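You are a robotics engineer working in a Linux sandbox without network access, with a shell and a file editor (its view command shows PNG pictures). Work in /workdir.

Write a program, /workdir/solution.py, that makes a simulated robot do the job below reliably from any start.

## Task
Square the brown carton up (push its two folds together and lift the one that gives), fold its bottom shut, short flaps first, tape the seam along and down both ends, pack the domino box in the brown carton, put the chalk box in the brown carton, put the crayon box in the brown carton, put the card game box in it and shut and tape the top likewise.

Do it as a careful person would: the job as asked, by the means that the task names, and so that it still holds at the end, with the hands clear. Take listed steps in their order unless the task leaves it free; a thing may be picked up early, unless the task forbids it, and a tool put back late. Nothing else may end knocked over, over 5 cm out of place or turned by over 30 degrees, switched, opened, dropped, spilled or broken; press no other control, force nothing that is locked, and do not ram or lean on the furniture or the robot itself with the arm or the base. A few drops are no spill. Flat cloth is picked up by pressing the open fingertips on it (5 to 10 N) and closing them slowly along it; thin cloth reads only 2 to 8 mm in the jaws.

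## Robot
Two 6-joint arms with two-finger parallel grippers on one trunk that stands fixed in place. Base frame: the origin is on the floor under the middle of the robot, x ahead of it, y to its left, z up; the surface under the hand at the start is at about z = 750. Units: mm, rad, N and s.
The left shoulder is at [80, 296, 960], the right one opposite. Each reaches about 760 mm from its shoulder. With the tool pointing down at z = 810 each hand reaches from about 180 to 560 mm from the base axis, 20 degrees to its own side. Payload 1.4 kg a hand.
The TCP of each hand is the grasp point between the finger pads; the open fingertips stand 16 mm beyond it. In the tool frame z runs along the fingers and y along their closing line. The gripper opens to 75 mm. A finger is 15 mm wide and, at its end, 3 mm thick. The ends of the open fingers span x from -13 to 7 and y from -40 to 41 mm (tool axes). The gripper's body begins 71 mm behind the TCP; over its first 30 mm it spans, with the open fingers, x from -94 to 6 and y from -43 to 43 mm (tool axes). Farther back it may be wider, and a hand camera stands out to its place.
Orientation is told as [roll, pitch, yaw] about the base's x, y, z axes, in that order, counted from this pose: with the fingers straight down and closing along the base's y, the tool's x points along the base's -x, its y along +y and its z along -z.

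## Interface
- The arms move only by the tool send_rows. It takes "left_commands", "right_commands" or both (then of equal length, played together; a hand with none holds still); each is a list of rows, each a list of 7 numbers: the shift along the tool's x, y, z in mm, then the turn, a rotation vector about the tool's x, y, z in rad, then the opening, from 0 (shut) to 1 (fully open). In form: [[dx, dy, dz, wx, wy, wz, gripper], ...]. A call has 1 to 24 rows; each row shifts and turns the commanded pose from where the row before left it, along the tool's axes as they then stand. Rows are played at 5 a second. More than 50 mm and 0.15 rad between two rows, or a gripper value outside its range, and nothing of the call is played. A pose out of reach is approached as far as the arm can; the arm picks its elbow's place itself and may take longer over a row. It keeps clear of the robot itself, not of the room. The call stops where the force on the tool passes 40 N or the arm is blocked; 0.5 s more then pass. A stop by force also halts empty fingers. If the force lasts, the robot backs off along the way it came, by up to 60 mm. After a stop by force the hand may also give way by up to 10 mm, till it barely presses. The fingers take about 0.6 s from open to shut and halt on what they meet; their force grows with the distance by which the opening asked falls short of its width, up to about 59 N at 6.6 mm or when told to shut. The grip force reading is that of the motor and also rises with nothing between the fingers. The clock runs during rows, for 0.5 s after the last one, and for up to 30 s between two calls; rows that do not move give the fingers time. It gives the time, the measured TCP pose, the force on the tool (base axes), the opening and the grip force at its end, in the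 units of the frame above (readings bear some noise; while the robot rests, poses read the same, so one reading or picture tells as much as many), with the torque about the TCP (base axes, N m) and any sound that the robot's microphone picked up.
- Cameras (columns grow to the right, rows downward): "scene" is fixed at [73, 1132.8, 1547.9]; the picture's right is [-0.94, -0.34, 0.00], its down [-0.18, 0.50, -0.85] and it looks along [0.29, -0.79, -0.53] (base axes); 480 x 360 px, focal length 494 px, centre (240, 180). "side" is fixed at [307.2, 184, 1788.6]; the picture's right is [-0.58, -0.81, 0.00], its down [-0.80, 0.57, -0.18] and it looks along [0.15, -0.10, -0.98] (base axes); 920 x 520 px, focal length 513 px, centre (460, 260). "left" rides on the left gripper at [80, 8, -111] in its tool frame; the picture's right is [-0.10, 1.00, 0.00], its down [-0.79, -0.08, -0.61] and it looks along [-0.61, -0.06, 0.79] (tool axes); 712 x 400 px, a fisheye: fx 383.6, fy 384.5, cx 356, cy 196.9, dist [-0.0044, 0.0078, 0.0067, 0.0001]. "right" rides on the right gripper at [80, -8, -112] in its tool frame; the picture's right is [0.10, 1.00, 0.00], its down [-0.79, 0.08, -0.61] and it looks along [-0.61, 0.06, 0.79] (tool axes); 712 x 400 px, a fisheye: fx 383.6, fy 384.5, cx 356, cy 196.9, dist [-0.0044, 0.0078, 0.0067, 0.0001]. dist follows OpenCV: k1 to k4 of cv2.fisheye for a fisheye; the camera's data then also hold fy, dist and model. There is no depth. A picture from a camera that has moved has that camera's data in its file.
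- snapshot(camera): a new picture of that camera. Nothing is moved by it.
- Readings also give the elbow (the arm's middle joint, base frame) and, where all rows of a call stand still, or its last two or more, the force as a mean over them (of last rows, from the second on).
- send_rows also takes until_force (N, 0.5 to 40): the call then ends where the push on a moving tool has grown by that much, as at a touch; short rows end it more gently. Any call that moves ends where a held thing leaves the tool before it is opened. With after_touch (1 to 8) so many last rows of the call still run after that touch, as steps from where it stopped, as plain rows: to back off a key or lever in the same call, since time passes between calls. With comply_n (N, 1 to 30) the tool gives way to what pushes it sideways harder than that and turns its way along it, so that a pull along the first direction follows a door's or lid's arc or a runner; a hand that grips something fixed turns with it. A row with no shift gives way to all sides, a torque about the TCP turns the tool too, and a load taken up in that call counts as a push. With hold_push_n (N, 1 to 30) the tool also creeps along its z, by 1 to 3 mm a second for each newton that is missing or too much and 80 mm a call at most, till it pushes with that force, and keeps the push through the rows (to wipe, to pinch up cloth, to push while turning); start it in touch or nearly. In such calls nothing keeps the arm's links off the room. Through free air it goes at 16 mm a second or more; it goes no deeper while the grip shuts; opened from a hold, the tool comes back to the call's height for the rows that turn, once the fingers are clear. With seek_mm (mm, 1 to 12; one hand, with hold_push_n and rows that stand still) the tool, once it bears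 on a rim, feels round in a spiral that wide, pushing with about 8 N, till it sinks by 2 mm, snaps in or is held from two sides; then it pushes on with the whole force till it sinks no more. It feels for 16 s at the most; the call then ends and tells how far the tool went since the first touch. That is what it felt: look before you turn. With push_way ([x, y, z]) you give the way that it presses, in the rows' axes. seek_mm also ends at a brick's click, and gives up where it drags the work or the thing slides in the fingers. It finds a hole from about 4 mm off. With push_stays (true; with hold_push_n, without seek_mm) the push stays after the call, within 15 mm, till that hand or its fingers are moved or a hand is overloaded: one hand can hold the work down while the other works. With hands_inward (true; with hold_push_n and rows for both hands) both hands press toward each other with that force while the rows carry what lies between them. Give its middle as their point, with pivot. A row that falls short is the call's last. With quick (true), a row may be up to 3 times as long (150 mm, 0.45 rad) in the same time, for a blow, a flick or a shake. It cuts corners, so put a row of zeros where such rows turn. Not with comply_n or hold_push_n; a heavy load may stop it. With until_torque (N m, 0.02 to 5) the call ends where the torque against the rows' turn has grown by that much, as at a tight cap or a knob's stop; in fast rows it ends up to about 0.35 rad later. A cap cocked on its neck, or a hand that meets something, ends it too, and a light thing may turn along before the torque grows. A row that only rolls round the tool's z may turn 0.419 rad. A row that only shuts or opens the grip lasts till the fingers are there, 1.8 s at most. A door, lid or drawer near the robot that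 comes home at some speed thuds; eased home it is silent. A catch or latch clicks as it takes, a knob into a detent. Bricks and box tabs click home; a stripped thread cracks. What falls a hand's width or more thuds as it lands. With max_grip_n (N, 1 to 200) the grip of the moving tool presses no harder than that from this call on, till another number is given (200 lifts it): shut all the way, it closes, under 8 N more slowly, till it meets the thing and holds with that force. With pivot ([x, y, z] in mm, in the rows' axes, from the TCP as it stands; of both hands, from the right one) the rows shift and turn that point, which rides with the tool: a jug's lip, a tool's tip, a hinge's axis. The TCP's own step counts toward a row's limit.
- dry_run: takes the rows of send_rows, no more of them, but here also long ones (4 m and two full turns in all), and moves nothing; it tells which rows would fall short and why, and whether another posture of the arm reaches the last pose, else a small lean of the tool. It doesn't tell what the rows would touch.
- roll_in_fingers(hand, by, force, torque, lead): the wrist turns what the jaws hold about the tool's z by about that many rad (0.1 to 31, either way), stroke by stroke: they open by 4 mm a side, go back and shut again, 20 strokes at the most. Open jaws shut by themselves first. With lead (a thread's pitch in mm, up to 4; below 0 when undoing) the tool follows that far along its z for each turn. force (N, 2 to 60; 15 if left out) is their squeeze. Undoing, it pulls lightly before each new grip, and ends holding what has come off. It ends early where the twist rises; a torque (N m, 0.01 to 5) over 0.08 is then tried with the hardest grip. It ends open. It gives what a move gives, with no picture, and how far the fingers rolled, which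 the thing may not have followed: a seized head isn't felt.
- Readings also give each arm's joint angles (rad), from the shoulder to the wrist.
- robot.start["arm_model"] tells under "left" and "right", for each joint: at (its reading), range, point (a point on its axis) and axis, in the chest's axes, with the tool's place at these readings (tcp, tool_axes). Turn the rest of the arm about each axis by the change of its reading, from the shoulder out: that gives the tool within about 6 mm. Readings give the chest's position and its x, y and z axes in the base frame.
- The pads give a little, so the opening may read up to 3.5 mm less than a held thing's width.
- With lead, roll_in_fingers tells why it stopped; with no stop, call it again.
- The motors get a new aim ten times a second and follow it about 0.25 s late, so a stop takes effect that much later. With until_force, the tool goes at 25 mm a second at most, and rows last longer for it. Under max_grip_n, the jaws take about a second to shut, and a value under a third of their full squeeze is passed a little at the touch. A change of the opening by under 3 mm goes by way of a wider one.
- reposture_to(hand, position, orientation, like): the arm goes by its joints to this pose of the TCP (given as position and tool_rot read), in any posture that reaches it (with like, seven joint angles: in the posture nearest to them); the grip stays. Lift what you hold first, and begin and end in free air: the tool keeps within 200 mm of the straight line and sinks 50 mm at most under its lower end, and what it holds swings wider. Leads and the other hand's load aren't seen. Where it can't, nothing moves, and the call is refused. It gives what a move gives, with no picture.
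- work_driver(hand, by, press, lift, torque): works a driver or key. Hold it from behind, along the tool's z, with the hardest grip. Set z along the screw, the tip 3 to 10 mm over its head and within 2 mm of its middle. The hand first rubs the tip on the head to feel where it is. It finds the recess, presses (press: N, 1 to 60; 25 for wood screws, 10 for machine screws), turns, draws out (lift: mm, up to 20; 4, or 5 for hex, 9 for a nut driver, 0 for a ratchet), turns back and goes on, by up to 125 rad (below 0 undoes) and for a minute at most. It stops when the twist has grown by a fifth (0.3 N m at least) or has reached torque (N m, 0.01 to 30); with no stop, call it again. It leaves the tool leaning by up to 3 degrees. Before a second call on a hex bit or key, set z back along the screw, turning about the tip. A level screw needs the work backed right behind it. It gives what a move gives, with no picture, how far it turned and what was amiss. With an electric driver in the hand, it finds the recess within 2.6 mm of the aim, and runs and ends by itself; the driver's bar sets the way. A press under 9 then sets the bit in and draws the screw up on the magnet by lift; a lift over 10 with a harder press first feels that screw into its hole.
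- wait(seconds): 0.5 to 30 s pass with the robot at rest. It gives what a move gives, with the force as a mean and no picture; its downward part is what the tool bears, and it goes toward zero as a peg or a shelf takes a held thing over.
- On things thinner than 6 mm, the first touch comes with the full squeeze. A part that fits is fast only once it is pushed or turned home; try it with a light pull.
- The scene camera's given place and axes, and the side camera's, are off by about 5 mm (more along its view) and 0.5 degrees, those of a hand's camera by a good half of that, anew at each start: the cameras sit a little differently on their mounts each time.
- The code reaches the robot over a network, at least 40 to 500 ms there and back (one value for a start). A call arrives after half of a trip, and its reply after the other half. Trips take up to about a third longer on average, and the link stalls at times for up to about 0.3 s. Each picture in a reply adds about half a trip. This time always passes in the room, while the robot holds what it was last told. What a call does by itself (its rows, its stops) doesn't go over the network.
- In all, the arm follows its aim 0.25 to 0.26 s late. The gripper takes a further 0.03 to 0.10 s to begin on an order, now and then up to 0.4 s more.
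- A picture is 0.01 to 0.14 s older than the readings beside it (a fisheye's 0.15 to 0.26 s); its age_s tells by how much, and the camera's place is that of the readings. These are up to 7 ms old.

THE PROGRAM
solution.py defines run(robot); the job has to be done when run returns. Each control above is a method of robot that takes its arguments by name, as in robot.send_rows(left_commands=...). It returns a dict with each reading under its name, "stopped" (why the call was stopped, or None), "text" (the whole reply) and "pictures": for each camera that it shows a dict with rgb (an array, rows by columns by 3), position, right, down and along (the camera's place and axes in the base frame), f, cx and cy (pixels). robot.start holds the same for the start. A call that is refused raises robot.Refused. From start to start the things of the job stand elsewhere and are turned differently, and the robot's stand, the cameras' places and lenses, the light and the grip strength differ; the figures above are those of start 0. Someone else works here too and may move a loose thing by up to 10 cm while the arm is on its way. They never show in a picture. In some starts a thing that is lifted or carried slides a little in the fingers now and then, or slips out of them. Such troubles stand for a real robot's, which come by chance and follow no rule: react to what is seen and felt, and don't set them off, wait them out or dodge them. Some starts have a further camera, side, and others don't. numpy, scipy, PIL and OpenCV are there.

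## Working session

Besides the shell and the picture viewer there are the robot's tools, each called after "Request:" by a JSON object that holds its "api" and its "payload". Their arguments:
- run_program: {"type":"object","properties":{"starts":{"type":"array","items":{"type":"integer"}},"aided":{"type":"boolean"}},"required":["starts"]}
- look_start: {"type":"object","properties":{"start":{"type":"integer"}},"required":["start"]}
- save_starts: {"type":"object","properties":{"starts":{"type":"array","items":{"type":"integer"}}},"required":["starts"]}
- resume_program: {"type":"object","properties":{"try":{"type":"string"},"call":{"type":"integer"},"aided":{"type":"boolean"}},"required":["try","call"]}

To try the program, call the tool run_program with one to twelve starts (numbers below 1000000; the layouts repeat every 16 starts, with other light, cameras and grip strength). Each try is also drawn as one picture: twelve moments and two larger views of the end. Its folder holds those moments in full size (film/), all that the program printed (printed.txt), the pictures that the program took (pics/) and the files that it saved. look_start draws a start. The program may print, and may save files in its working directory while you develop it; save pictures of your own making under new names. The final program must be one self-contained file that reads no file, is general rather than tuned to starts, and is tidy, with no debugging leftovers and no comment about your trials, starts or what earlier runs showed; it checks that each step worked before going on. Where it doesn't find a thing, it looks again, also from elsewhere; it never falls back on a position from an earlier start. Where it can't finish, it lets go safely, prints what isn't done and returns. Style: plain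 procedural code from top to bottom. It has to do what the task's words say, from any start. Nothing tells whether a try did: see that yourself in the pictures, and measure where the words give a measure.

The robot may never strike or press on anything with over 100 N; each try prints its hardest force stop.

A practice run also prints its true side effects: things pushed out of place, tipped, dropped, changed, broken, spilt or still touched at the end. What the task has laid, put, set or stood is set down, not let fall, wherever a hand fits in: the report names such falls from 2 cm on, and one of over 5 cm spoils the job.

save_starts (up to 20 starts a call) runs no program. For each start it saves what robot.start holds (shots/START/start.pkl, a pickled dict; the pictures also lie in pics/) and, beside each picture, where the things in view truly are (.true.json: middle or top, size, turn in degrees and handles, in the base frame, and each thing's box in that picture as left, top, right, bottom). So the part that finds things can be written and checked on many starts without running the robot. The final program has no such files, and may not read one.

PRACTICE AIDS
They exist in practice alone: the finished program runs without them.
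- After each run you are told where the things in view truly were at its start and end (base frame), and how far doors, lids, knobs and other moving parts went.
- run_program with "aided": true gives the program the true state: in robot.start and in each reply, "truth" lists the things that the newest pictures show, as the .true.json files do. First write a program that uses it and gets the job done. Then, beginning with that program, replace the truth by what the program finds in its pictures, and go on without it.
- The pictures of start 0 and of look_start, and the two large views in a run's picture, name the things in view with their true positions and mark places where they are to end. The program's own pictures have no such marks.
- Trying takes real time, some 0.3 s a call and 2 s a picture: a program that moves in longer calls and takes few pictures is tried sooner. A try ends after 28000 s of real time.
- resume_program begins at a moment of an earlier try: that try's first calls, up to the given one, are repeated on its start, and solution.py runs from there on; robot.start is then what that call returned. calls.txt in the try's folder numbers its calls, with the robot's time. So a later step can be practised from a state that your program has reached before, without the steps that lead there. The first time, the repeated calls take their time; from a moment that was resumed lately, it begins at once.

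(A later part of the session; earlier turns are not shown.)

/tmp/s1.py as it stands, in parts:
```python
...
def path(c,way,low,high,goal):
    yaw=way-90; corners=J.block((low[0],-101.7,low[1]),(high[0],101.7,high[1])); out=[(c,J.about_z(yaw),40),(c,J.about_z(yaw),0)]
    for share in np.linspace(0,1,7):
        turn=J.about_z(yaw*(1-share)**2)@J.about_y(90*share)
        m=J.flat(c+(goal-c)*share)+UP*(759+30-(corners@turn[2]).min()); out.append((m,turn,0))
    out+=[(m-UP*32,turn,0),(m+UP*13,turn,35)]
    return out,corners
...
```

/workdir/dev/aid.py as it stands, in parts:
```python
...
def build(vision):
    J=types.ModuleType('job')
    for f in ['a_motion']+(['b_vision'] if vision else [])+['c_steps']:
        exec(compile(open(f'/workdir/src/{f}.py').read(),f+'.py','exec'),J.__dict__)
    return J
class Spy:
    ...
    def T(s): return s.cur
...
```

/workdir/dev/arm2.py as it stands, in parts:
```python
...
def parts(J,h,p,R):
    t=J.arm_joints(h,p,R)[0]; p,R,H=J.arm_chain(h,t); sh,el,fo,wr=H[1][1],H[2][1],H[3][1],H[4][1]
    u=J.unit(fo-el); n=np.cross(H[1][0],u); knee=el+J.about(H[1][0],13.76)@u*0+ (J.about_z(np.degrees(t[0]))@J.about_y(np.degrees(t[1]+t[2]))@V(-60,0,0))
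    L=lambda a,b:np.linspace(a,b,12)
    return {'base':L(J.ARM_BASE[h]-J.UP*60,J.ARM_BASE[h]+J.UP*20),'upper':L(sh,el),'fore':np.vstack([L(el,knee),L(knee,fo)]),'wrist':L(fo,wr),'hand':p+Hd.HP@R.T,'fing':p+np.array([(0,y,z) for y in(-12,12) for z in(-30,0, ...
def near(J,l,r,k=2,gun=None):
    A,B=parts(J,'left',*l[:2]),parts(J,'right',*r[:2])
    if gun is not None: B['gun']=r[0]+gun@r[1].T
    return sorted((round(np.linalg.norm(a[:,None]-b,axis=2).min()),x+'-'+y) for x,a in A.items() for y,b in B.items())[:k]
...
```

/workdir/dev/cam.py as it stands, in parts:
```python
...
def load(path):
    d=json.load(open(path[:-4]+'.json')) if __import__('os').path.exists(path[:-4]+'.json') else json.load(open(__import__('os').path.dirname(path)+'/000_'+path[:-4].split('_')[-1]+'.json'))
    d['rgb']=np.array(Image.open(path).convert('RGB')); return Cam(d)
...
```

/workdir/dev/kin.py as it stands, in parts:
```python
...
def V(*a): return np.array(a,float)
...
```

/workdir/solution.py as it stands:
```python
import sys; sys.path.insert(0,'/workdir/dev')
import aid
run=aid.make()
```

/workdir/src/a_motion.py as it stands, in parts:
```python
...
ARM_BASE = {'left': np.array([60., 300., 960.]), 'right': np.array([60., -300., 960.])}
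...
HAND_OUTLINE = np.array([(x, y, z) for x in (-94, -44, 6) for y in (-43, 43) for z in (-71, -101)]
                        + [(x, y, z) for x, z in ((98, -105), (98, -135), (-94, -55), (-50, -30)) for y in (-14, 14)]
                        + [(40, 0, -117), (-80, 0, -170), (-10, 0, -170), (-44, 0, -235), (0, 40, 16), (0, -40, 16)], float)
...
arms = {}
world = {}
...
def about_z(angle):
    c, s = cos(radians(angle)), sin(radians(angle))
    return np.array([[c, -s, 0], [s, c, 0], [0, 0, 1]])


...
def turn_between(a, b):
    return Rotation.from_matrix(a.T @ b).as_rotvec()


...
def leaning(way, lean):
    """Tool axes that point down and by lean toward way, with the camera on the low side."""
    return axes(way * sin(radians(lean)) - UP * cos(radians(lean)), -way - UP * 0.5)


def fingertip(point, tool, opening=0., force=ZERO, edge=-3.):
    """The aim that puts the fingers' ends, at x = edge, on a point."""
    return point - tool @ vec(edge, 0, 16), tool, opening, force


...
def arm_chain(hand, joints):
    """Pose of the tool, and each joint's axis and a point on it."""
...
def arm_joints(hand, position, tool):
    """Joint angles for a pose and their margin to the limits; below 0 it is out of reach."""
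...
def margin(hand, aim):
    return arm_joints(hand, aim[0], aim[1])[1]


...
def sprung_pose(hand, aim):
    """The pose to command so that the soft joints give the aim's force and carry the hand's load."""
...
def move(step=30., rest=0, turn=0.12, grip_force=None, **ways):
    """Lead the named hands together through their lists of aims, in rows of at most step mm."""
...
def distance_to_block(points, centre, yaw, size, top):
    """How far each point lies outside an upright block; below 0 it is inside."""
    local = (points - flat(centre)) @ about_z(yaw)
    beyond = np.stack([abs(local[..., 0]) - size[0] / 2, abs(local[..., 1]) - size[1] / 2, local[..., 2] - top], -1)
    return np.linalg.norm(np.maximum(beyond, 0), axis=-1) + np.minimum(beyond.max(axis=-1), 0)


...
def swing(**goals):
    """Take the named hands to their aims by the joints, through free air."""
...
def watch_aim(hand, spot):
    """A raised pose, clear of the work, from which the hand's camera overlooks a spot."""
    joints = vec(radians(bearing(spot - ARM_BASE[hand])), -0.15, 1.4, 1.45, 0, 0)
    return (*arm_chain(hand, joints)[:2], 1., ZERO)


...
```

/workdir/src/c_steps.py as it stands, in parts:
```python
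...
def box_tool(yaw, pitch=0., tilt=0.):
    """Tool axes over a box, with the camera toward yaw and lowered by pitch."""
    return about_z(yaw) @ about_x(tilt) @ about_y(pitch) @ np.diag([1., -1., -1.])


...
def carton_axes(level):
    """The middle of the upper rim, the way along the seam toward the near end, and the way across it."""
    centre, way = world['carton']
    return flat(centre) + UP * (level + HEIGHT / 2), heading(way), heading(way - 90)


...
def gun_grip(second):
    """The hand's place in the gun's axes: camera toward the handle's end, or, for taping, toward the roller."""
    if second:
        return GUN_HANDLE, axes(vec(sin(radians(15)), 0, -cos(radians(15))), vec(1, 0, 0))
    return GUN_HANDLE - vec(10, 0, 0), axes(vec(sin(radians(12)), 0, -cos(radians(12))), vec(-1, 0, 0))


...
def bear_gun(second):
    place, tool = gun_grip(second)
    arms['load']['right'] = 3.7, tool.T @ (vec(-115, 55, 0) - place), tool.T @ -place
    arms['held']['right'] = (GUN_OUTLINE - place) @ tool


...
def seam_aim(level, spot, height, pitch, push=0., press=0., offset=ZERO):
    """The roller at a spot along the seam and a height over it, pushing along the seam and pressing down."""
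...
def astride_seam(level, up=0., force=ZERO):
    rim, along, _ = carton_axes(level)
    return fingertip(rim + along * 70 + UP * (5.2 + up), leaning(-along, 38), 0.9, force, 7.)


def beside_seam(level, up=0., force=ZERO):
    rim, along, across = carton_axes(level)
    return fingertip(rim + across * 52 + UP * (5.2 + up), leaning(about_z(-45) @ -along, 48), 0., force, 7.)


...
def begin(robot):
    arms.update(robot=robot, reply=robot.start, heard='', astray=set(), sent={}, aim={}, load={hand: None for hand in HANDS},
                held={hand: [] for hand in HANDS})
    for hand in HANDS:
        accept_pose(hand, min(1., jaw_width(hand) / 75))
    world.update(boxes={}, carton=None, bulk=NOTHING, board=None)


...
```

```bash
cd /workdir; grep -E "pack_box" runs/049_start16/trace.txt | sed -E 's/ top -?0.0. -?0.0. 1.00//; s/ b [-0-9? ]+ t / t /; s/<pack[_a-z]*:[0-9]+//;s/ th 8.//' | cut -c1-150; grep -E "pack_box" runs/049_start25/trace.txt | sed -E 's/ top -?0.0. -?0.0. 1.00//; s/ b [-0-9? ]+ t / t /; s/<pack[_a-z]*:[0-9]+//;s/ th 8.//' | cut -c1-150 | sed -n 5,20p
```

```text
248 t585 pick_box:134 l[2 -1 1 F -4 -2 1 w72] | C 389 20 812 az 88 t 0 0 ? 0 
249 t586 pick_box:135 l[0 -2 -4 F 2 0 1 w72] | C 389 20 812 az 88 t 0 0 ? 0 
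250 t587 pick_box:135 l[2 -1 -1 F -2 -1 -0 w72] | C 389 20 812 az 88 t 0 0 ? 0 
251 t588 pick_box:135 l[-1 -1 -5 F 3 -0 -0 w72] | C 389 20 812 az 88 t 0 0 ? 0 
252 t590 pick_box:135 l[2 -1 5 F -1 0 1 w72] | C 389 20 812 az 88 t 0 0 ? 0 
253 t593 pick_box:136 l[1 -1 -0 F 0 0 0 w46] | C 389 20 812 az 88 t 0 0 ? 0 
254 t595 pick_box:137 l[-2 -2 -11 F -0 0 -2 w46] | C 389 20 812 az 88 t 0 0 ? 0 domi 536 413 821 y-88 t1 
255 t596 lift_away:82 l[0 -4 -9 F -1 -0 -3 w46] | C 389 20 811 az 88 t 0 0 ? 0 domi 537 411 903 y-88 t4 
256 t600 pack_box:789 l[-1 1 -4 F -1 0 -1 w46] | C 389 20 812 az 88 t 0 0 1 0 domi 392 42 986 y178 t8 
257 t601 pack_box:790 l[-2 1 -5 F -1 1 -2 w46] | C 389 20 812 az 88 t 0 0 1 0 domi 393 42 988 y178 t8 
258 t604 pack_box:791 l[-3 1 -2 F 0 1 -1 w46] | C 389 20 812 az 88 t 0 0 1 0 domi 393 40 864 y178 t2 
259 t605 pack_box:792 l[-4 1 -5 F -0 1 -1 w46] | C 389 20 812 az 88 t 0 0 1 0 
260 t606 pack_box:792 l[-4 0 -5 F -2 1 -2 w46] | C 389 20 812 az 88 t 0 0 1 0 domi 394 39 866 y178 t2 
261 t610 pack_box:793 l[-5 -6 21 F -1 -2 9 w46] | C 387 28 824 top -0.02 0.13 0.99 az 87 t -1 ? 1 0 domi 393 75 803 y178 t10 
262 t612 pack_box:794 l[-4 -9 21 F 0 -2 8 w55] | C 396 35 823 top -0.02 0.12 0.99 az 92 t -1 ? 1 -2 domi 396 79 790 y-174 t7 
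263 t616 pack_box:797 l[0 -1 -4 F -1 0 -1 w55] | C 385 39 812 az 86 t -1 0 -0 -1 domi 391 82 784 y-178 t0 
264 t618 pack_box:800 l[0 -2 -1 F 1 -1 0 w75] | C 385 39 812 az 86 t -1 0 -0 -1 
271 t629 pick_box:134 l[2 -1 3 F 0 -1 1 w71] | C 385 39 812 az 86 t -1 0 -0 -1 
272 t630 pick_box:135 l[2 -1 2 F 0 0 -0 w71] | C 385 39 812 az 86 t -1 0 -0 -1 
273 t632 pick_box:135 l[0 -2 1 F 0 0 2 w71] | C 385 39 812 az 86 t -1 0 -0 -1 
274 t635 pick_box:136 l[-0 -1 -0 F 2 1 0 w45] | C 385 39 812 az 86 t -1 0 -0 -1 
275 t636 pick_box:137 l[-2 -2 -2 F 1 0 -2 w45] | C 386 39 812 az 86 t -1 0 -0 -1 chal 309 319 826 y-88 t1 
276 t638 lift_away:82 l[-2 -2 -4 F -0 1 -2 w45] | C 386 39 812 az 86 t -1 0 -0 -1 chal 308 318 905 y-88 t1 
277 t642 pack_box:789 l[0 1 -4 F -1 1 -2 w45] | C 385 39 812 az 86 t -1 0 -0 -1 chal 371 35 987 y176 t7 
278 t644 pack_box:790 l[1 1 -3 F -2 2 -3 w45] | C 385 39 812 az 86 t -1 0 -0 -1 chal 372 33 993 y176 t8 
279 t646 pack_box:791 l[0 -0 -1 F -0 1 -1 w45] | C 385 39 812 az 86 t -1 0 -0 -1 chal 372 30 868 y175 t3 
280 t647 pack_box:792 l[1 -1 -1 F 0 -1 -1 w45] | C 385 39 812 az 86 t -1 0 -0 -1 
281 t651 pack_box:793 l[-1 8 22 F 2 2 8 w45] | C 389 36 812 az 83 t ? -2 -0 -2 domi 396 79 784 y179 t0 chal 369 -2 802 y175 t10 
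282 t652 pack_box:794 l[-1 8 22 F 1 1 8 w54] | C 400 24 812 az 76 t ? -1 -0 -5 domi 408 71 784 y174 t0 chal 369 -2 781 y173 t0 
283 t656 pack_box:797 l[2 -2 -5 F 1 -1 0 w54] | C 400 24 812 az 75 t -1 -1 -0 -1 
284 t658 pack_box:800 l[4 -1 -3 F 1 0 0 w75] | C 400 24 812 az 75 t -1 -1 -0 -1 
291 t668 pick_box:134 l[3 -2 -1 F 1 0 1 w75] | C 400 24 812 az 76 t -1 -1 ? -1 
292 t669 pick_box:135 l[1 -3 -3 F 1 1 -0 w75] | C 400 24 812 az 76 t -1 -1 ? -1 
293 t670 pick_box:135 l[1 -3 -4 F 0 0 0 w75] | C 400 24 812 az 76 t -1 -1 ? -1 
294 t672 pick_box:135 l[2 -2 0 F -0 -0 -0 w75] | C 400 24 812 az 76 t -1 -1 ? -1 
295 t675 pick_box:136 l[1 -2 -1 F -1 0 -1 w49] | C 400 24 812 az 76 t -1 -1 ? -1 
296 t676 pick_box:137 l[-0 -2 -4 F -0 -1 -1 w49] | C 400 24 812 az 76 t -1 -1 ? -1 cray 401 368 824 y-164 t0 
297 t678 lift_away:82 l[4 -2 -5 F 0 0 -2 w49] | C 400 24 812 az 76 t -1 -1 ? -1 cray 405 368 903 y-164 t1 
298 t681 pack_box:789 l[-0 -0 -2 F 1 -0 -0 w49] | C 400 24 812 az 75 t -1 -1 -0 -1 cray 391 33 992 y166 t12 
299 t683 pack_box:791 l[1 -2 -3 F 1 -0 -0 w49] | C 400 24 812 az 75 t -1 -1 -0 -1 cray 395 31 867 y166 t1 
300 t684 pack_box:792 l[1 -2 -6 F 1 -0 -1 w49] | C 400 24 812 az 75 t -1 -1 -0 -1 
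301 t686 pack_box:792 l[-0 -2 -8 F 0 -1 -1 w49] | C 400 24 812 az 75 t -1 -1 -0 -1 cray 393 33 868 y166 t1 
302 t687 pack_box:792 l[0 -2 -7 F 0 0 -1 w49] | C 400 24 812 az 75 t -1 -1 -0 -1 cray 394 32 871 y166 t1 
303 t691 pack_box:793 l[-0 -3 34 F 1 -1 16 w49] | C 400 24 812 az 75 t -1 ? -0 -1 cray 393 31 815 y166 t2 
304 t693 pack_box:794 l[0 -3 37 F 0 -0 0 w59] | C 400 24 812 az 76 t -1 ? -0 -1 chal 370 0 781 y172 t8 cray 395 31 813 y168 t10 
305 t697 pack_box:797 l[1 -2 -6 F 2 -0 0 w59] | C 400 24 812 az 76 t -1 -1 -0 -1 cray 400 32 813 y169 t11 
306 t699 pack_box:800 l[3 -3 -0 F -0 -1 1 w75] | C 400 24 811 az 76 t -1 -1 -0 -1 cray 402 31 813 y170 t11 
313 t710 pick_box:134 r[-0 2 2 F -3 -1 -0 w75] | C 400 24 812 az 76 t ? -1 -0 -1 
314 t712 pick_box:135 r[1 4 4 F 2 1 -0 w75] | C 400 24 812 az 76 t ? -1 -0 -1 
315 t713 pick_box:135 r[-3 3 -4 F 4 1 -1 w75] | C 400 24 812 az 76 t ? -1 -0 -1 
316 t714 pick_box:135 r[2 5 7 F -2 -0 -0 w75] | C 400 24 812 az 76 t ? -1 -0 -1 
317 t716 pick_box:135 r[-0 4 5 F 0 -0 -0 w75] | C 400 24 812 az 76 t ? -1 -0 -1 
318 t718 pick_box:136 r[-1 3 2 F 3 1 0 w54] | C 400 24 812 az 76 t ? -1 -0 -1 card 563 -159 771 y92 t0 
319 t720 pick_box:137 r[-4 0 -7 F -1 -1 -2 w54] | C 400 24 812 az 76 t ? -1 -0 -1 card 557 -160 817 y92 t2 
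320 t721 lift_away:82 r[-3 1 -3 F -1 -0 -2 w54] | C 400 24 812 az 76 t -1 -1 -0 -1 card 557 -159 900 y92 t8 
321 t726 pack_box:789 r[-1 2 -1 F 1 2 -0 w54] | C 400 24 811 az 76 t -1 -1 -0 -1 card 379 25 990 y164 t15 
322 t727 pack_box:790 r[-2 2 -2 F -1 0 0 w54] | C 400 24 811 az 76 t -1 -1 -0 -1 
323 t728 pack_box:790 r[-3 1 -2 F -1 -1 -1 w54] | C 400 24 811 az 76 t -1 -1 -0 -1 card 379 22 991 y164 t14 
324 t730 pack_box:791 r[-1 3 0 F -3 -3 -1 w54] | C 400 24 811 az 76 t -1 -1 -0 -1 card 387 24 871 y164 t1 
325 t732 pack_box:792 r[-1 2 -4 F 2 -0 -1 w54] | C 400 24 811 az 76 t -1 -1 -0 -1 card 384 21 865 y164 t1 
326 t733 pack_box:792 r[-2 1 -5 F -2 -2 -0 w54] | C 400 24 811 az 76 t -1 -1 -0 -1 card 384 22 868 y164 t1 
327 t734 pack_box:792 r[-1 2 -1 F 0 -1 -1 w54] | C 400 24 811 az 76 t -1 -1 -0 -1 card 386 24 874 y164 t1 
328 t738 pack_box:793 r[1 6 37 F 0 -1 12 w54] | C 400 25 811 az 76 t -1 ? -0 -1 card 387 28 840 y164 t3 
329 t739 pack_box:794 r[0 5 9 F -0 0 1 w63] | C 400 24 811 az 76 t ? -1 -0 -1 cray 403 29 813 y171 t11 card 387 21 837 y163 t11 
330 t742 pack_box:797 r[-3 1 -3 F 3 2 2 w63] | C 400 24 811 az 76 t -1 -1 -0 -1 cray 402 27 813 y173 t10 card 386 19 838 y163 t10 
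331 t746 pack_box:800 r[0 3 0 F 1 1 1 w75] | C 400 24 811 az 76 t -1 -1 -0 -1 
220 t410 pick_box:137 l[-5 -0 -8 F -1 0 -1 w46] | C 376 24 812 az 89 t 0 -0 1 1 domi 520 319 821 y97 t3 
221 t411 lift_away:82 l[-4 1 -5 F 3 -0 -0 w46] | C 376 24 811 az 89 t 0 -0 1 1 domi 519 319 902 y97 t1 
222 t414 pack_box:789 l[-4 2 -1 F 1 0 -1 w46] | C 376 23 811 az 89 t 0 -0 1 1 domi 377 53 982 y-178 t5 
223 t415 pack_box:790 l[-4 2 -3 F -1 0 -2 w46] | C 376 23 811 az 89 t 0 -0 1 1 domi 380 50 981 y-178 t5 
224 t416 pack_box:790 l[-4 2 -3 F -1 0 -2 w46] | C 376 23 811 az 89 t 0 -0 1 1 domi 380 50 983 y-178 t5 
225 t418 pack_box:791 l[-4 1 -1 F -0 -0 -1 w46] | C 376 23 812 az 89 t 0 -0 1 1 domi 381 50 859 y-178 t4 
226 t421 pack_box:793 l[-7 -6 20 F -0 -1 8 w46] | C 379 36 826 top -0.01 0.15 0.99 az 91 t -1 ? 1 -0 domi 377 84 797 y-177 t8 
227 t422 pack_box:794 l[-8 -8 21 F 0 -2 8 w55] | C 384 40 826 top -0.02 0.15 0.99 az 94 t -1 ? 1 -1 domi 378 86 791 y-173 t9 
228 t425 pack_box:797 l[-3 -0 -2 F 2 -2 1 w55] | C 378 46 812 az 91 t -1 -0 1 -1 domi 376 91 784 y-173 t0 
229 t427 pack_box:800 l[-3 -0 2 F 1 -0 1 w75] | C 378 46 812 az 91 t -1 -0 1 -1 
236 t432 pick_box:134 r[3 -2 4 F -1 0 0 w71] | C 378 46 812 az 91 t -1 -0 1 -1 
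237 t433 pick_box:135 r[3 -3 2 F 1 -0 0 w71] | C 378 46 812 az 91 t -1 -0 1 -1 
238 t434 pick_box:135 r[3 -3 30 F -0 0 -0 w71] | C 378 46 812 az 91 t -1 -0 1 -1 right hand out of reach, approached as far as the arm can: row 1 (row
```

```bash
cd /workdir; cat > dev/e3.py <<'P'
import sys; sys.path.insert(0,'/workdir/dev')
import aid,numpy as np,re,pickle
from kin import *
def run(robot):
    J=aid.build(False); J.begin(robot); out=[]
    J.swing(left=J.watch_aim('left',V(400,400,0)),right=J.watch_aim('right',V(400,-200,0)))
    def probe(hand,aims):
        p,R=J.arms['sent'][hand]; rows=[]
        for a in aims:
            rows.append([*map(float,R.T@(a[0]-p)),*map(float,J.turn_between(R,a[1])),float(a[2])]); p,R=a[:2]
        return robot.dry_run(**{hand+'_commands':rows})['text']
    first=True
    for y in (-30,-160):
      for z in (787,840):
        for yaw,pitch,tilt in ((180,0,0),(180,-15,0),(135,0,0),(90,0,0),(90,0,12),(90,20,0),(45,0,0),(225,0,0),(270,0,0),(270,0,-12),(270,20,0),(315,0,0),(0,0,0)):
            R=J.box_tool(yaw,pitch,tilt); xs=np.arange(330,150,-8); aims=[(V(x,y,z),R,0.95) for x in xs]
            if J.margin('right',aims[0])<0.05: continue
            t=probe('right',[(V(380,y,z+30),R,0.95)]+aims)
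            if first: print(t[:500]); first=False
            m=re.search(r"row (\d+): the arm would meet the robot's body; short by ([\d.]+)",t)
            if not m: print(y,z,yaw,pitch,tilt,'none',t[:120]); continue
            k=int(m[1])-2; x=xs[k]+float(m[2]); P=V(x,y,z)+J.HAND_OUTLINE@R.T; d=J.distance_to_block(P,*J.BEAM)
            print(y,z,yaw,pitch,tilt,'x',round(x),'d',round(d.min()),J.HAND_OUTLINE[d.argmin()],'mg',round(J.margin('right',(V(x,y,z),R)),2)); out.append((V(x,y,z),R))
    pickle.dump(out,open('guard.pkl','wb'))
P
cp solution.py /tmp/sol_aid.py; printf "import sys; sys.path.insert(0,'/workdir/dev')\nfrom e3 import run\n" > solution.py
cat > /tmp/t.py <<'P'
import sys; sys.path.insert(0,'/workdir/dev')
import aid,pickle,numpy as np,arm2
J=aid.build(False); J.arms['load']={'left':None,'right':None}; J.arms['held']={'left':[],'right':[]}
for s in (14,16,23,25):
    m=pickle.load(open(f'runs/049_start{s}/marks.pkl','rb'))[4]; J.world.update(m['world']); J.bear_gun(True); lv=880
    print(s,J.world['carton']); err={14:(7.8,-14,-3.7),16:(-9.4,3.1,-7.9),23:(-1.9,12.9,2.7),25:(0,-1,-3)}[s]
    R=J.seam_aim(lv,-55,12.5,72,2,7,offset=-np.array(err))
    for L in (J.astride_seam(lv,0),J.astride_seam(lv,30),J.beside_seam(lv,30)): print('   ',arm2.near(J,L,R,3),arm2.near(J,L,R,1,J.arms['held']['right']))
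    for st in ((132,24,38),(132,-8,38),(116,-52,38,-7)):
        R=J.seam_aim(lv,*st,offset=-np.array(err)); P=arm2.parts(J,'right',*R[:2]); print('     ',st,R[0].round(),{k:round(J.distance_to_block(v,*J.BEAM).min()) for k,v in P.items() if k!='base'},'lbase',round(np.linalg.norm(P['hand'][:,:2]-J.ARM_BASE['left'][:2],axis=1).min()),arm2.near(J,J.beside_seam(lv,0),R,2))
P
python /tmp/t.py
```

```text
14 (array([376.1,  21.2,   0. ]), 152.09987024371526)
    [(65, 'hand-hand'), (82, 'hand-fing'), (128, 'wrist-hand')] [(42, 'hand-gun')]
    [(42, 'hand-hand'), (63, 'hand-fing'), (116, 'wrist-hand')] [(42, 'hand-hand')]
    [(43, 'hand-fing'), (65, 'hand-hand'), (122, 'wrist-fing')] [(24, 'hand-gun')]
      (132, 24, 38) [ 135.  162. 1105.] {'upper': 75, 'fore': 290, 'wrist': 273, 'hand': 170, 'fing': 208} lbase 121 [(112, 'upper-hand'), (116, 'upper-fing')]
      (132, -8, 38) [ 135.  162. 1073.] {'upper': 75, 'fore': 258, 'wrist': 241, 'hand': 138, 'fing': 176} lbase 121 [(113, 'upper-hand'), (119, 'upper-fing')]
      (116, -52, 38, -7) [ 149.  155. 1029.] {'upper': 75, 'fore': 214, 'wrist': 197, 'hand': 94, 'fing': 132} lbase 126 [(119, 'upper-hand'), (136, 'upper-fing')]
16 (array([386. ,  21.1,   0. ]), 155.20133073750745)
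    [(83, 'hand-hand'), (103, 'hand-fing'), (152, 'wrist-hand')] [(65, 'hand-gun')]
    [(65, 'hand-hand'), (84, 'hand-fing'), (140, 'wrist-hand')] [(65, 'hand-hand')]
    [(59, 'hand-fing'), (84, 'hand-hand'), (143, 'wrist-fing')] [(41, 'hand-gun')]
      (132, 24, 38) [ 155.  132. 1109.] {'upper': 75, 'fore': 293, 'wrist': 277, 'hand': 174, 'fing': 212} lbase 154 [(139, 'fore-fing'), (143, 'upper-hand')]
      (132, -8, 38) [ 155.  132. 1077.] {'upper': 75, 'fore': 261, 'wrist': 245, 'hand': 142, 'fing': 180} lbase 154 [(143, 'upper-hand'), (153, 'upper-fing')]
      (116, -52, 38, -7) [ 170.  126. 1033.] {'upper': 75, 'fore': 216, 'wrist': 201, 'hand': 98, 'fing': 137} lbase 161 [(148, 'upper-hand'), (155, 'hand-fing')]
23 (array([364. ,  -5.4,   0. ]), 149.85839820521664)
    [(79, 'hand-hand'), (95, 'hand-fing'), (151, 'wrist-hand')] [(64, 'hand-gun')]
    [(64, 'hand-hand'), (77, 'hand-fing'), (140, 'wrist-hand')] [(64, 'hand-hand')]
    [(56, 'hand-fing'), (84, 'hand-hand'), (150, 'wrist-fing')] [(45, 'hand-gun')]
      (132, 24, 38) [ 137.  118. 1099.] {'upper': 75, 'fore': 285, 'wrist': 267, 'hand': 164, 'fing': 202} lbase 160 [(150, 'upper-hand'), (153, 'fore-fing')]
      (132, -8, 38) [ 137.  118. 1067.] {'upper': 75, 'fore': 253, 'wrist': 235, 'hand': 132, 'fing': 170} lbase 160 [(151, 'upper-hand'), (159, 'upper-fing')]
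      (116, -52, 38, -7) [ 151.  110. 1023.] {'upper': 75, 'fore': 208, 'wrist': 191, 'hand': 88, 'fing': 126} lbase 167 [(155, 'upper-hand'), (159, 'hand-fing')]
25 (array([382.4,  13.7,   0. ]), 155.58594051245888)
    [(73, 'hand-hand'), (91, 'hand-fing'), (141, 'wrist-hand')] [(55, 'hand-gun')]
    [(55, 'hand-hand'), (72, 'hand-fing'), (130, 'wrist-hand')] [(55, 'hand-hand')]
    [(50, 'hand-fing'), (75, 'hand-hand'), (136, 'wrist-fing')] [(35, 'hand-gun')]
      (132, 24, 38) [ 141.  127. 1105.] {'upper': 75, 'fore': 288, 'wrist': 272, 'hand': 169, 'fing': 208} lbase 160 [(148, 'fore-fing'), (149, 'upper-hand')]
      (132, -8, 38) [ 141.  127. 1073.] {'upper': 75, 'fore': 256, 'wrist': 240, 'hand': 137, 'fing': 176} lbase 160 [(150, 'upper-hand'), (153, 'upper-fing')]
      (116, -52, 38, -7) [ 156.  121. 1029.] {'upper': 75, 'fore': 212, 'wrist': 196, 'hand': 93, 'fing': 132} lbase 166 [(155, 'upper-hand'), (163, 'hand-fing')]
```

Request:
{"api": "run_program", "payload": {"starts": [14], "aided": true}}

```text
start 14: the program ran to its end; ended at 5 s after 37 calls; force stops 0; side effects: none; picture: runs/050_start14/film.png
truly, at the start (base frame, mm): domino box middle [502.0, 206.0, 777.0], turned 116.0 degrees; brown carton inside top [345.0, 30.0, 832.0], turned -90.0 degrees; chalk box middle [300.0, -275.0, 774.0], turned 2.0 degrees; crayon box middle [313.0, 296.0, 773.0], turned -127.0 degrees; card game box middle [499.0, -278.0, 771.0], turned -105.0 degrees; brown carton back bottom flap middle [304.0, -110.0, 770.0], turned to 0.0 degrees (shut 90.0, open 0.0); brown carton left bottom flap middle [308.0, 60.0, 767.0], turned to 0.0 degrees (shut 90.0, open 0.0); brown carton back wall middle [390.0, -110.0, 770.0],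 turned to 178.0 degrees (shut 90.0, open 0.0); brown carton left wall middle [390.0, 60.0, 767.0], turned to 2.0 degrees (shut 90.0, open 0.0); brown carton front bottom flap middle [304.0, 30.0, 761.0], turned to 0.0 degrees (shut 90.0, open 0.0); black work board middle [390.0, -40.0, 754.0], turned -90.0 degrees; brown carton back top flap middle [476.0, -110.0, 770.0], turned to 0.0 degrees (shut 90.0, open 0.0); brown carton left top flap middle [472.0, 60.0, 767.0], turned to 0.0 degrees (shut 90.0, open 0.0); brown carton front top flap middle [476.0, 30.0, 761.0], turned to 0.0 degrees (shut 90.0, open 0.0); base tier left door middle [368.0, 434.0, 871.0], turned to 0.0 degrees (shut 0.0, open 150.0); red tape gun middle [398.0, -400.0, 788.0], turned 0.0 degrees
truly, at the end (base frame, mm): domino box middle [502.0, 206.0, 777.0], turned 116.0 degrees; brown carton inside top [345.0, 30.0, 832.0], turned -90.0 degrees; chalk box middle [300.0, -275.0, 774.0], turned 2.0 degrees; crayon box middle [313.0, 296.0, 773.0], turned -127.0 degrees; card game box middle [499.0, -278.0, 771.0], turned -105.0 degrees; base tier front snap bead middle [477.0, 439.0, 967.0], slid to 0.0 (shut 0.0, open 4.0); base tier left door middle [368.0, 434.0, 871.0], turned to 0.0 degrees (shut 0.0, open 150.0); base tier door frame middle [477.0, 437.0, 846.0], turned to 90.0 degrees (shut 0.0, open 90.0); brown carton right bottom flap middle [308.0, -140.0, 763.0], turned to -0.0 degrees (shut 90.0, open 0.0); brown carton back bottom flap middle [304.0, -110.0, 770.0], turned to 0.0 degrees (shut 90.0, open 0.0); base tier left side panel middle [238.0, 633.0, 872.0], turned to 90.0 degrees (shut 0.0, open 90.0); brown carton back wall middle [390.0, -110.0, 770.0], turned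 to 178.0 degrees (shut 90.0, open 0.0); base tier right door middle [586.0, 439.0, 871.0], turned to 0.0 degrees (shut 0.0, open 150.0); red tape gun middle [398.0, -400.0, 788.0], turned 0.0 degrees; brown carton back top flap middle [476.0, -110.0, 770.0], turned to 0.0 degrees (shut 90.0, open 0.0); black work board middle [390.0, -40.0, 754.0], turned -90.0 degrees
truly, parts that move: brown carton back bottom flap turns from 90 (shut) to 0 (open) degrees: 0 at the start, 0 to 0 on the way, 0 at the end; brown carton left bottom flap turns from 90 (shut) to 0 (open) degrees: 0 at the start, 0 to 0 on the way, 0 at the end; brown carton back wall turns from 90 (shut) to 0 (open) degrees: 178 at the start, 178 to 178 on the way, 178 at the end; brown carton left wall turns from 90 (shut) to 0 (open) degrees: 2 at the start, 2 to 2 on the way, 2 at the end; brown carton front bottom flap turns from 90 (shut) to 0 (open) degrees: 0 at the start, 0 to 0 on the way, 0 at the end; brown carton back top flap turns from 90 (shut) to 0 (open) degrees: 0 at the start, 0 to 0 on the way, 0 at the end; brown carton left top flap turns from 90 (shut) to 0 (open) degrees: 0 at the start, 0 to 0 on the way, 0 at the end; brown carton front top flap turns from 90 (shut) to 0 (open) degrees: 0 at the start, 0 to 0 on the way, 0 at the end
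right hand would fall short: row 23, 24 (row 23: the arm would meet the robot's body; short by 9.0 mm and 0.0 rad; no clear posture reaches the last pose from here)
-30 787 180 0 0 x 171 d 5 [  6. -43. -71.] mg 0.91
-30 787 180 -15 0 x 169 d 5 [  0. -40.  16.] mg 0.81
-30 787 135 0 0 x 213 d 7 [  98.  -14. -105.] mg 0.36
-30 787 225 0 0 x 214 d 7 [  98.  -14. -105.] mg 0.88
-30 787 270 0 0 x 228 d 25 [-94.  43. -71.] mg 0.88
-30 787 270 0 -12 x 215 d 13 [ 0. 40. 16.] mg 0.74
-30 787 270 20 0 x 227 d 24 [-44.  43. -71.] mg 0.78
-30 787 315 0 0 x 274 d 17 [-94.  43. -71.] mg 0.73
-30 840 180 0 0 x 171 d 11 [ 0. 40. 16.] mg 0.76
-30 840 180 -15 0 x 174 d 10 [  0. -40.  16.] mg 0.61
-30 840 135 0 0 x 202 d 14 [  0. -40.  16.] mg 0.33
-30 840 225 0 0 x 203 d 15 [ 0. 40. 16.] mg 0.71
-30 840 270 0 0 x 211 d 11 [ 0. 40. 16.] mg 0.71
-30 840 270 0 -12 x 207 d 5 [ 0. 40. 16.] mg 0.58
-30 840 270 20 0 x 213 d 13 [ 0. 40. 16.] mg 0.83
-30 840 315 0 0 x 223 d 10 [-94.  14. -55.] mg 0.74
-160 787 180 0 0 x 171 d 5 [  6. -43. -71.] mg 0.47
-160 787 180 -15 0 x 168 d 4 [  0. -40.  16.] mg 0.64
-160 787 135 0 0 x 213 d 7 [  98.  -14. -105.] mg 0.49
-160 787 90 0 0 none right hand would fall short: row 15, 16, 17, 18, 19, 20, 21, 22, 23, 24 (row 15: joint 6 at its end (1 is at the shoulde
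-160 787 90 0 12 x 214 d 12 [  0. -40.  16.] mg 0.03
-160 787 225 0 0 x 214 d 7 [  98.  -14. -105.] mg 0.65
-160 787 270 0 0 x 228 d 25 [-94.  43. -71.] mg 0.63
-160 787 270 0 -12 x 215 d 13 [ 0. 40. 16.] mg 0.74
-160 787 270 20 0 x 227 d 24 [-44.  43. -71.] mg 0.41
-160 787 315 0 0 x 274 d 17 [-94.  43. -71.] mg 0.45
-160 840 180 0 0 x 171 d 11 [ 0. 40. 16.] mg 0.57
-160 840 180 -15 0 x 174 d 10 [  0. -40.  16.] mg 0.67
-160 840 135 0 0 x 202 d 14 [  0. -40.  16.] mg 0.55
-160 840 90 0 0 none right hand would fall short: row 15, 16, 17, 18, 19, 20, 21, 22, 23, 24 (row 15: joint 6 at its end (1 is at the shoulde
-160 840 90 0 12 x 207 d 5 [  0. -40.  16.] mg 0.01
-160 840 225 0 0 x 203 d 15 [ 0. 40. 16.] mg 0.7
-160 840 270 0 0 x 211 d 11 [ 0. 40. 16.] mg 0.68
-160 840 270 0 -12 x 207 d 5 [ 0. 40. 16.] mg 0.67
-160 840 270 20 0 x 213 d 13 [ 0. 40. 16.] mg 0.48
-160 840 315 0 0 x 223 d 10 [-94.  14. -55.] mg 0.59
```

```bash
cd /workdir; python - <<'P'
s=open('dev/e3.py').read()
a=s.index('    first=True'); 
s=s[:a]+'''    J.world['carton']=V(400,20,0),154.; J.swing(right=J.seam_aim(880,-100,75,80)); J.move(right=[J.seam_aim(880,0,75,60)])
    for h in (144,154,164):
      for y in (-30,0,30):
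        for lv,ht in ((880,20),(811,-60)):
            J.world['carton']=V(400,y,0),h; ss=np.arange(100,260,7); aims=[J.seam_aim(lv,s,ht,38) for s in ss]
            t=probe('right',[J.seam_aim(lv,60,ht,38)]+aims)
            m=re.search(r"row (\\d+): the arm would meet the robot's body; short by ([\\d.]+)",t)
            if not m: print(h,y,lv,'none',t[20:160]); continue
            k=int(m[1])-2; s=ss[k]-float(m[2]); a=J.seam_aim(lv,s,ht,38); H=J.arm_chain('right',J.arm_joints('right',*a[:2])[0])[2]
            print(h,y,lv,'s',round(s),a[0].round(),'wrist',H[4][1].round(),'fore',H[3][1].round()); out.append(a[:2])
    pickle.dump(out,open('guard.pkl','wb'))
'''
open('dev/e3.py','w').write(s)
P
```

```text
(no output)
```

Request:
{"api": "run_program", "payload": {"starts": [14], "aided": true}}

```text
start 14: the program ran to its end; ended at 8 s after 21 calls; force stops 0; side effects: none; picture: runs/051_start14/film.png
truly, at the start (base frame, mm): domino box middle [502.0, 206.0, 777.0], turned 116.0 degrees; brown carton inside top [345.0, 30.0, 832.0], turned -90.0 degrees; chalk box middle [300.0, -275.0, 774.0], turned 2.0 degrees; crayon box middle [313.0, 296.0, 773.0], turned -127.0 degrees; card game box middle [499.0, -278.0, 771.0], turned -105.0 degrees; brown carton back bottom flap middle [304.0, -110.0, 770.0], turned to 0.0 degrees (shut 90.0, open 0.0); brown carton left bottom flap middle [308.0, 60.0, 767.0], turned to 0.0 degrees (shut 90.0, open 0.0); brown carton back wall middle [390.0, -110.0, 770.0], turned to 178.0 degrees (shut 90.0, open 0.0); brown carton left wall middle [390.0, 60.0, 767.0], turned to 2.0 degrees (shut 90.0, open 0.0); brown carton front bottom flap middle [304.0, 30.0, 761.0], turned to 0.0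 degrees (shut 90.0, open 0.0); black work board middle [390.0, -40.0, 754.0], turned -90.0 degrees; brown carton back top flap middle [476.0, -110.0, 770.0], turned to 0.0 degrees (shut 90.0, open 0.0); brown carton left top flap middle [472.0, 60.0, 767.0], turned to 0.0 degrees (shut 90.0, open 0.0); brown carton front top flap middle [476.0, 30.0, 761.0], turned to 0.0 degrees (shut 90.0, open 0.0); base tier left door middle [368.0, 434.0, 871.0], turned to 0.0 degrees (shut 0.0, open 150.0); red tape gun middle [398.0, -400.0, 788.0], turned 0.0 degrees
truly, at the end (base frame, mm): domino box middle [502.0, 206.0, 777.0], turned 116.0 degrees; brown carton inside top [345.0, 30.0, 832.0], turned -90.0 degrees; chalk box middle [300.0, -275.0, 774.0], turned 2.0 degrees; crayon box middle [313.0, 296.0, 773.0], turned -127.0 degrees; card game box middle [499.0, -278.0, 771.0], turned -105.0 degrees; base tier front snap bead middle [477.0, 439.0, 967.0], slid to 0.0 (shut 0.0, open 4.0); base tier left door middle [368.0, 434.0, 871.0], turned to 0.0 degrees (shut 0.0, open 150.0); base tier door frame middle [477.0, 437.0, 846.0], turned to 90.0 degrees (shut 0.0, open 90.0); base tier left side panel middle [238.0, 633.0, 872.0], turned to 90.0 degrees (shut 0.0, open 90.0); base tier right door middle [586.0, 439.0, 871.0], turned to 0.0 degrees (shut 0.0, open 150.0); brown carton left bottom flap middle [308.0, 60.0, 767.0], turned to 0.0 degrees (shut 90.0, open 0.0); brown carton left wall middle [390.0, 60.0, 767.0], turned to 2.0 degrees (shut 90.0, open 0.0); brown carton front bottom flap middle [304.0, 30.0, 761.0], turned to 0.0 degrees (shut 90.0, open 0.0); brown carton left top flap middle [472.0, 60.0, 767.0], turned to 0.0 degrees (shut 90.0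, open 0.0); black work board middle [390.0, -40.0, 754.0], turned -90.0 degrees; brown carton front top flap middle [476.0, 30.0, 761.0], turned to 0.0 degrees (shut 90.0, open 0.0)
truly, parts that move: brown carton back bottom flap turns from 90 (shut) to 0 (open) degrees: 0 at the start, 0 to 0 on the way, 0 at the end; brown carton left bottom flap turns from 90 (shut) to 0 (open) degrees: 0 at the start, 0 to 0 on the way, 0 at the end; brown carton back wall turns from 90 (shut) to 0 (open) degrees: 178 at the start, 178 to 178 on the way, 178 at the end; brown carton left wall turns from 90 (shut) to 0 (open) degrees: 2 at the start, 2 to 2 on the way, 2 at the end; brown carton front bottom flap turns from 90 (shut) to 0 (open) degrees: 0 at the start, 0 to 0 on the way, 0 at the end; brown carton back top flap turns from 90 (shut) to 0 (open) degrees: 0 at the start, 0 to 0 on the way, 0 at the end; brown carton left top flap turns from 90 (shut) to 0 (open) degrees: 0 at the start, 0 to 0 on the way, 0 at the end; brown carton front top flap turns from 90 (shut) to 0 (open) degrees: 0 at the start, 0 to 0 on the way, 0 at the end
144 -30 880 s 156 [ 167.  143. 1098.] wrist [  25.   62. 1150.] fore [  32.   -9. 1170.]
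144 -30 811 s 156 [167. 143. 949.] wrist [  25.   62. 1001.] fore [  32.   -9. 1021.]
144 0 880 s 160 [ 164.  175. 1098.] wrist [  22.   94. 1150.] fore [  29.   23. 1170.]
144 0 811 s 161 [163. 176. 949.] wrist [  21.   95. 1001.] fore [  28.   24. 1021.]
144 30 880 s 188 [ 141.  222. 1098.] wrist [  -1.  141. 1150.] fore [   9.   70. 1171.]
144 30 811 s 192 [138. 224. 949.] wrist [  -4.  143. 1001.] fore [   6.   73. 1022.]
154 -30 880 s 151 [ 145.   98. 1098.] wrist [  19.   -7. 1150.] fore [  29.  -78. 1167.]
154 -30 811 s 151 [145.  98. 949.] wrist [  19.   -7. 1001.] fore [  29.  -78. 1018.]
154 0 880 s 154 [ 142.  129. 1098.] wrist [  16.   24. 1150.] fore [  26.  -47. 1167.]
154 0 811 s 155 [142. 129. 949.] wrist [  16.   25. 1001.] fore [  25.  -47. 1018.]
154 30 880 s 146 [ 150.  155. 1098.] wrist [  24.   51. 1150.] fore [  31.  -21. 1166.]
154 30 811 s 145 [151. 155. 949.] wrist [  25.   50. 1001.] fore [  32.  -21. 1017.]
164 -30 880 s 177 [ 102.   59. 1098.] wrist [  -4.  -66. 1150.] fore [  15. -136. 1166.]
164 -30 811 s 177 [102.  59. 949.] wrist [  -4.  -66. 1001.] fore [  15. -136. 1017.]
164 0 880 s 161 [ 117.   84. 1098.] wrist [  11.  -41. 1150.] fore [  25. -112. 1165.]
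164 0 811 s 162 [116.  84. 949.] wrist [  10.  -40. 1001.] fore [  24. -112. 1016.]
164 30 880 s 157 [ 121.  113. 1098.] wrist [  15.  -12. 1150.] fore [  26.  -83. 1165.]
164 30 811 s 157 [121. 113. 949.] wrist [  15.  -12. 1001.] fore [  26.  -83. 1016.]
```

```bash
cd /workdir; cp /tmp/sol_aid.py solution.py; cat > /tmp/t.py <<'P'
import sys; sys.path.insert(0,'/workdir/dev')
import aid,pickle,numpy as np,arm2,itertools
from kin import *
J=aid.build(False); J.arms['load']={'left':None,'right':None}; J.arms['held']={'left':[],'right':[]}; J.bear_gun(True)
def mast(a):
    P=arm2.parts(J,'right',*J.sprung_pose('right',a)); return np.linalg.norm(np.vstack([P['wrist'],P['fore']])[:,:2]-V(-45,0),axis=1).min()
G=pickle.load(open('runs/051_start14/guard.pkl','rb')); L=J.arms['load']['right']; J.arms['load']['right']=None
print([round(mast((*g,0,J.ZERO))) for g in G[::2]]); J.arms['load']['right']=L
far=[(-150,75,80),(-145,-52,80),(-116,-52,80,6),(-120,42,78),(-100,42,78)]
near=[(128,22,45),(128,-8,44),(116,-8,38),(116,-52,38,-7),(140,-50,52),(135,50,52)]
for x,y,h in itertools.product((385,400,415),(-5,20),(148,154,160)):
    J.world['carton']=V(x,y,0),h; _,al,ac=J.carton_axes(880); E=[al*a+ac*b for a in(-12,12) for b in(-12,12)]
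    mf=[min(J.margin('right',J.sprung_pose('right',J.seam_aim(lv,*s,offset=e))) for e in E for lv in(880,811)) for s in far]
    mn=[min(mast(J.seam_aim(880,*s,offset=e)) for e in E) for s in near]
    aa=min(arm2.near(J,J.beside_seam(880,0),J.seam_aim(880,*s,offset=e),1)[0] for e in E[2:] for s in near)
    print(x,y,h,np.round(mf,2),np.round(mn),aa)
J.world['carton']=V(400,20,0),154; _,al,ac=J.carton_axes(880); e=ac*14+al*8
for st in ((-55,12.5,72),(-70,12.5,78),(-65,12.5,76),(-30,12.5,64),(-5,12.5,56),(20,12.5,50),(45,12.5,45),(70,12.5,42)):
    R=J.seam_aim(880,*st,offset=e)
    print(st,[(arm2.near(J,L,R,1)[0][0],arm2.near(J,L,R,1,J.arms['held']['right'])[0][0]) for L in (J.astride_seam(880,0),J.astride_seam(880,15),J.astride_seam(880,30),J.beside_seam(880,15),J.beside_seam(880,0))])
P
python /tmp/t.py
```

```text
[76, 76, 63, 65, 64, 74, 78, 70, 61]
385 -5 148 [0.7 0.8 0.8 0.9 0.9] [80. 78. 70. 81. 93. 97.] (93, 'fore-fing')
385 -5 154 [0.6 0.7 0.7 0.8 0.8] [78. 74. 65. 75. 93. 98.] (108, 'fore-fing')
385 -5 160 [0.4 0.6 0.6 0.7 0.7] [ 91.  87.  77.  86. 107. 113.] (122, 'fore-fing')
385 20 148 [0.7 0.9 0.8 1.  1. ] [82. 79. 73. 84. 94. 97.] (88, 'fore-fing')
385 20 154 [0.6 0.8 0.7 0.8 0.9] [78. 75. 67. 78. 92. 96.] (101, 'fore-fing')
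385 20 160 [0.3 0.7 0.6 0.8 0.8] [ 83.  78.  68.  78.  98. 104.] (115, 'fore-fing')
400 -5 148 [0.7 0.8 0.8 0.9 0.9] [ 94.  91.  84.  95. 107. 111.] (91, 'fore-fing')
400 -5 154 [0.5 0.7 0.6 0.8 0.8] [ 93.  89.  80.  90. 108. 113.] (105, 'fore-fing')
400 -5 160 [0.2 0.6 0.5 0.7 0.7] [105. 101.  91.  99. 121. 127.] (119, 'fore-fing')
400 20 148 [0.6 0.9 0.8 1.  1. ] [ 95.  92.  86.  97. 107. 111.] (84, 'upper-hand')
400 20 154 [0.4 0.8 0.7 0.8 0.9] [ 92.  89.  81.  92. 106. 111.] (98, 'fore-fing')
400 20 160 [0.1 0.7 0.6 0.7 0.8] [ 97.  93.  83.  93. 113. 118.] (113, 'fore-fing')
415 -5 148 [0.6 0.8 0.7 0.9 0.9] [108. 105.  98. 109. 121. 125.] (88, 'fore-fing')
415 -5 154 [0.3 0.7 0.6 0.8 0.8] [107. 104.  95. 105. 123. 128.] (102, 'fore-fing')
415 -5 160 [-0.1  0.6  0.5  0.7  0.7] [119. 115. 105. 113. 135. 141.] (117, 'fore-fing')
415 20 148 [0.5 0.9 0.8 0.9 1. ] [108. 105.  98. 110. 120. 124.] (80, 'upper-hand')
415 20 154 [0.3 0.8 0.7 0.8 0.9] [107. 104.  95. 107. 121. 125.] (96, 'fore-fing')
415 20 160 [-0.1  0.7  0.6  0.7  0.8] [112. 108.  98. 108. 127. 133.] (110, 'fore-fing')
(-55, 12.5, 72) [(64, 48), (52, 51), (43, 43), (50, 29), (61, 21)]
(-70, 12.5, 78) [(92, 74), (84, 75), (75, 75), (68, 28), (80, 22)]
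(-65, 12.5, 76) [(82, 65), (73, 67), (65, 65), (64, 25), (74, 18)]
(-30, 12.5, 64) [(35, 14), (29, 25), (18, 18), (25, 13), (40, 10)]
(-5, 12.5, 56) [(8, 8), (4, 4), (8, 8), (40, 15), (49, 9)]
(20, 12.5, 50) [(3, 3), (8, 6), (6, 6), (65, 14), (66, 12)]
(45, 12.5, 45) [(6, 6), (9, 9), (4, 4), (93, 8), (94, 8)]
(70, 12.5, 42) [(9, 4), (14, 11), (12, 4), (118, 18), (116, 20)]
```

```bash
cd /workdir; cat > /tmp/t.py <<'P'
import sys; sys.path.insert(0,'/workdir/dev')
import aid,pickle,numpy as np,arm2,itertools
from kin import *
J=aid.build(False); J.arms['load']={'left':None,'right':None}; J.arms['held']={'left':[],'right':[]}; J.bear_gun(True)
# gun as a cloud: roll, nose, plate, handle
G=[(-110+54*cos(a),57.5+54*sin(a),z) for a in np.arange(0,6.3,.35) for z in(-25,0,25)]+[(x,y,z) for x,y in((0,0),(-20,10),(-40,20),(-15,35)) for z in(-25,0,25)]+[(x,32,z) for x in range(-290,-160,15) for z in(-14,8)]
pl,tl=J.gun_grip(True); G=(np.array(G)-pl)@tl
ST=[(-65,12.5,76),(-30,12.5,64),(-5,12.5,56),(20,12.5,50),(45,12.5,45),(70,12.5,44),(92,12.5,44),(128,22,45),(116,-8,38),(116,-52,38),(140,-50,52),(135,50,52)]
res=[]
for d,roll,sp,off in itertools.product((-30,-45,-60,-75),(-50,-25,0,25,50),(-20,0,20),(54,)):
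    hh=[];aa=[];gg=[];mg=[]
    for y,h in ((20,150),(-5,157)):
        J.world['carton']=V(405,y,0),h; rim,al,ac=J.carton_axes(880); e=ac*13+al*6
        L=J.fingertip(rim+ac*off+al*sp+J.UP*5.2,J.leaning(J.about_z(d)@-al,48)@J.about_z(roll),0.,-J.UP*15,7.)
        mg.append(min(J.margin('left',L),J.margin('left',J.sprung_pose('left',L)))); A=arm2.parts(J,'left',*L[:2])
        for st in ST:
            R=J.seam_aim(880,*st,offset=e); B=arm2.parts(J,'right',*R[:2]); D=lambda a,b:np.linalg.norm(a[:,None]-b,axis=2).min()
            hb=np.vstack([B['hand'],B['fing']]); hh.append(D(A['hand'],hb)); aa.append(D(np.vstack([A['upper'],A['fore'],A['wrist']]),hb))
            R=J.seam_aim(880,*st); gg.append(D(np.vstack([A['hand'],A['fing']]),R[0]+G@R[1].T))
    res.append((d,roll,sp,round(min(hh)),round(min(aa)),round(min(gg)),round(min(mg),2)))
print([r for r in res if r[:3]==(-45,0,0)])
for r in sorted(res,key=lambda r:-min(r[3]-50,r[4]-88,2*(r[5]-15),200*(r[6]-.1)))[:14]: print(r)
P
python /tmp/t.py
```

```text
[(-45, 0, 0, 40, 88, 8, np.float64(0.89))]
(-45, -50, 20, 88, 102, 22, np.float64(0.84))
(-45, -50, -20, 90, 100, 22, np.float64(0.86))
(-45, -50, 0, 90, 101, 21, np.float64(0.85))
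(-60, -50, 20, 86, 102, 20, np.float64(0.65))
(-60, -25, 0, 59, 98, 21, np.float64(0.63))
(-45, -25, -20, 58, 97, 21, np.float64(0.86))
(-45, -25, 0, 57, 98, 19, np.float64(0.87))
(-30, -50, -20, 81, 94, 23, np.float64(1.03))
(-60, -50, 0, 84, 94, 20, np.float64(0.62))
(-30, -50, 0, 80, 92, 23, np.float64(1.01))
(-30, -50, 20, 76, 91, 24, np.float64(0.93))
(-60, -25, 20, 52, 100, 19, np.float64(0.65))
(-45, -25, 20, 50, 96, 18, np.float64(0.87))
(-60, -25, -20, 58, 88, 22, np.float64(0.6))
```

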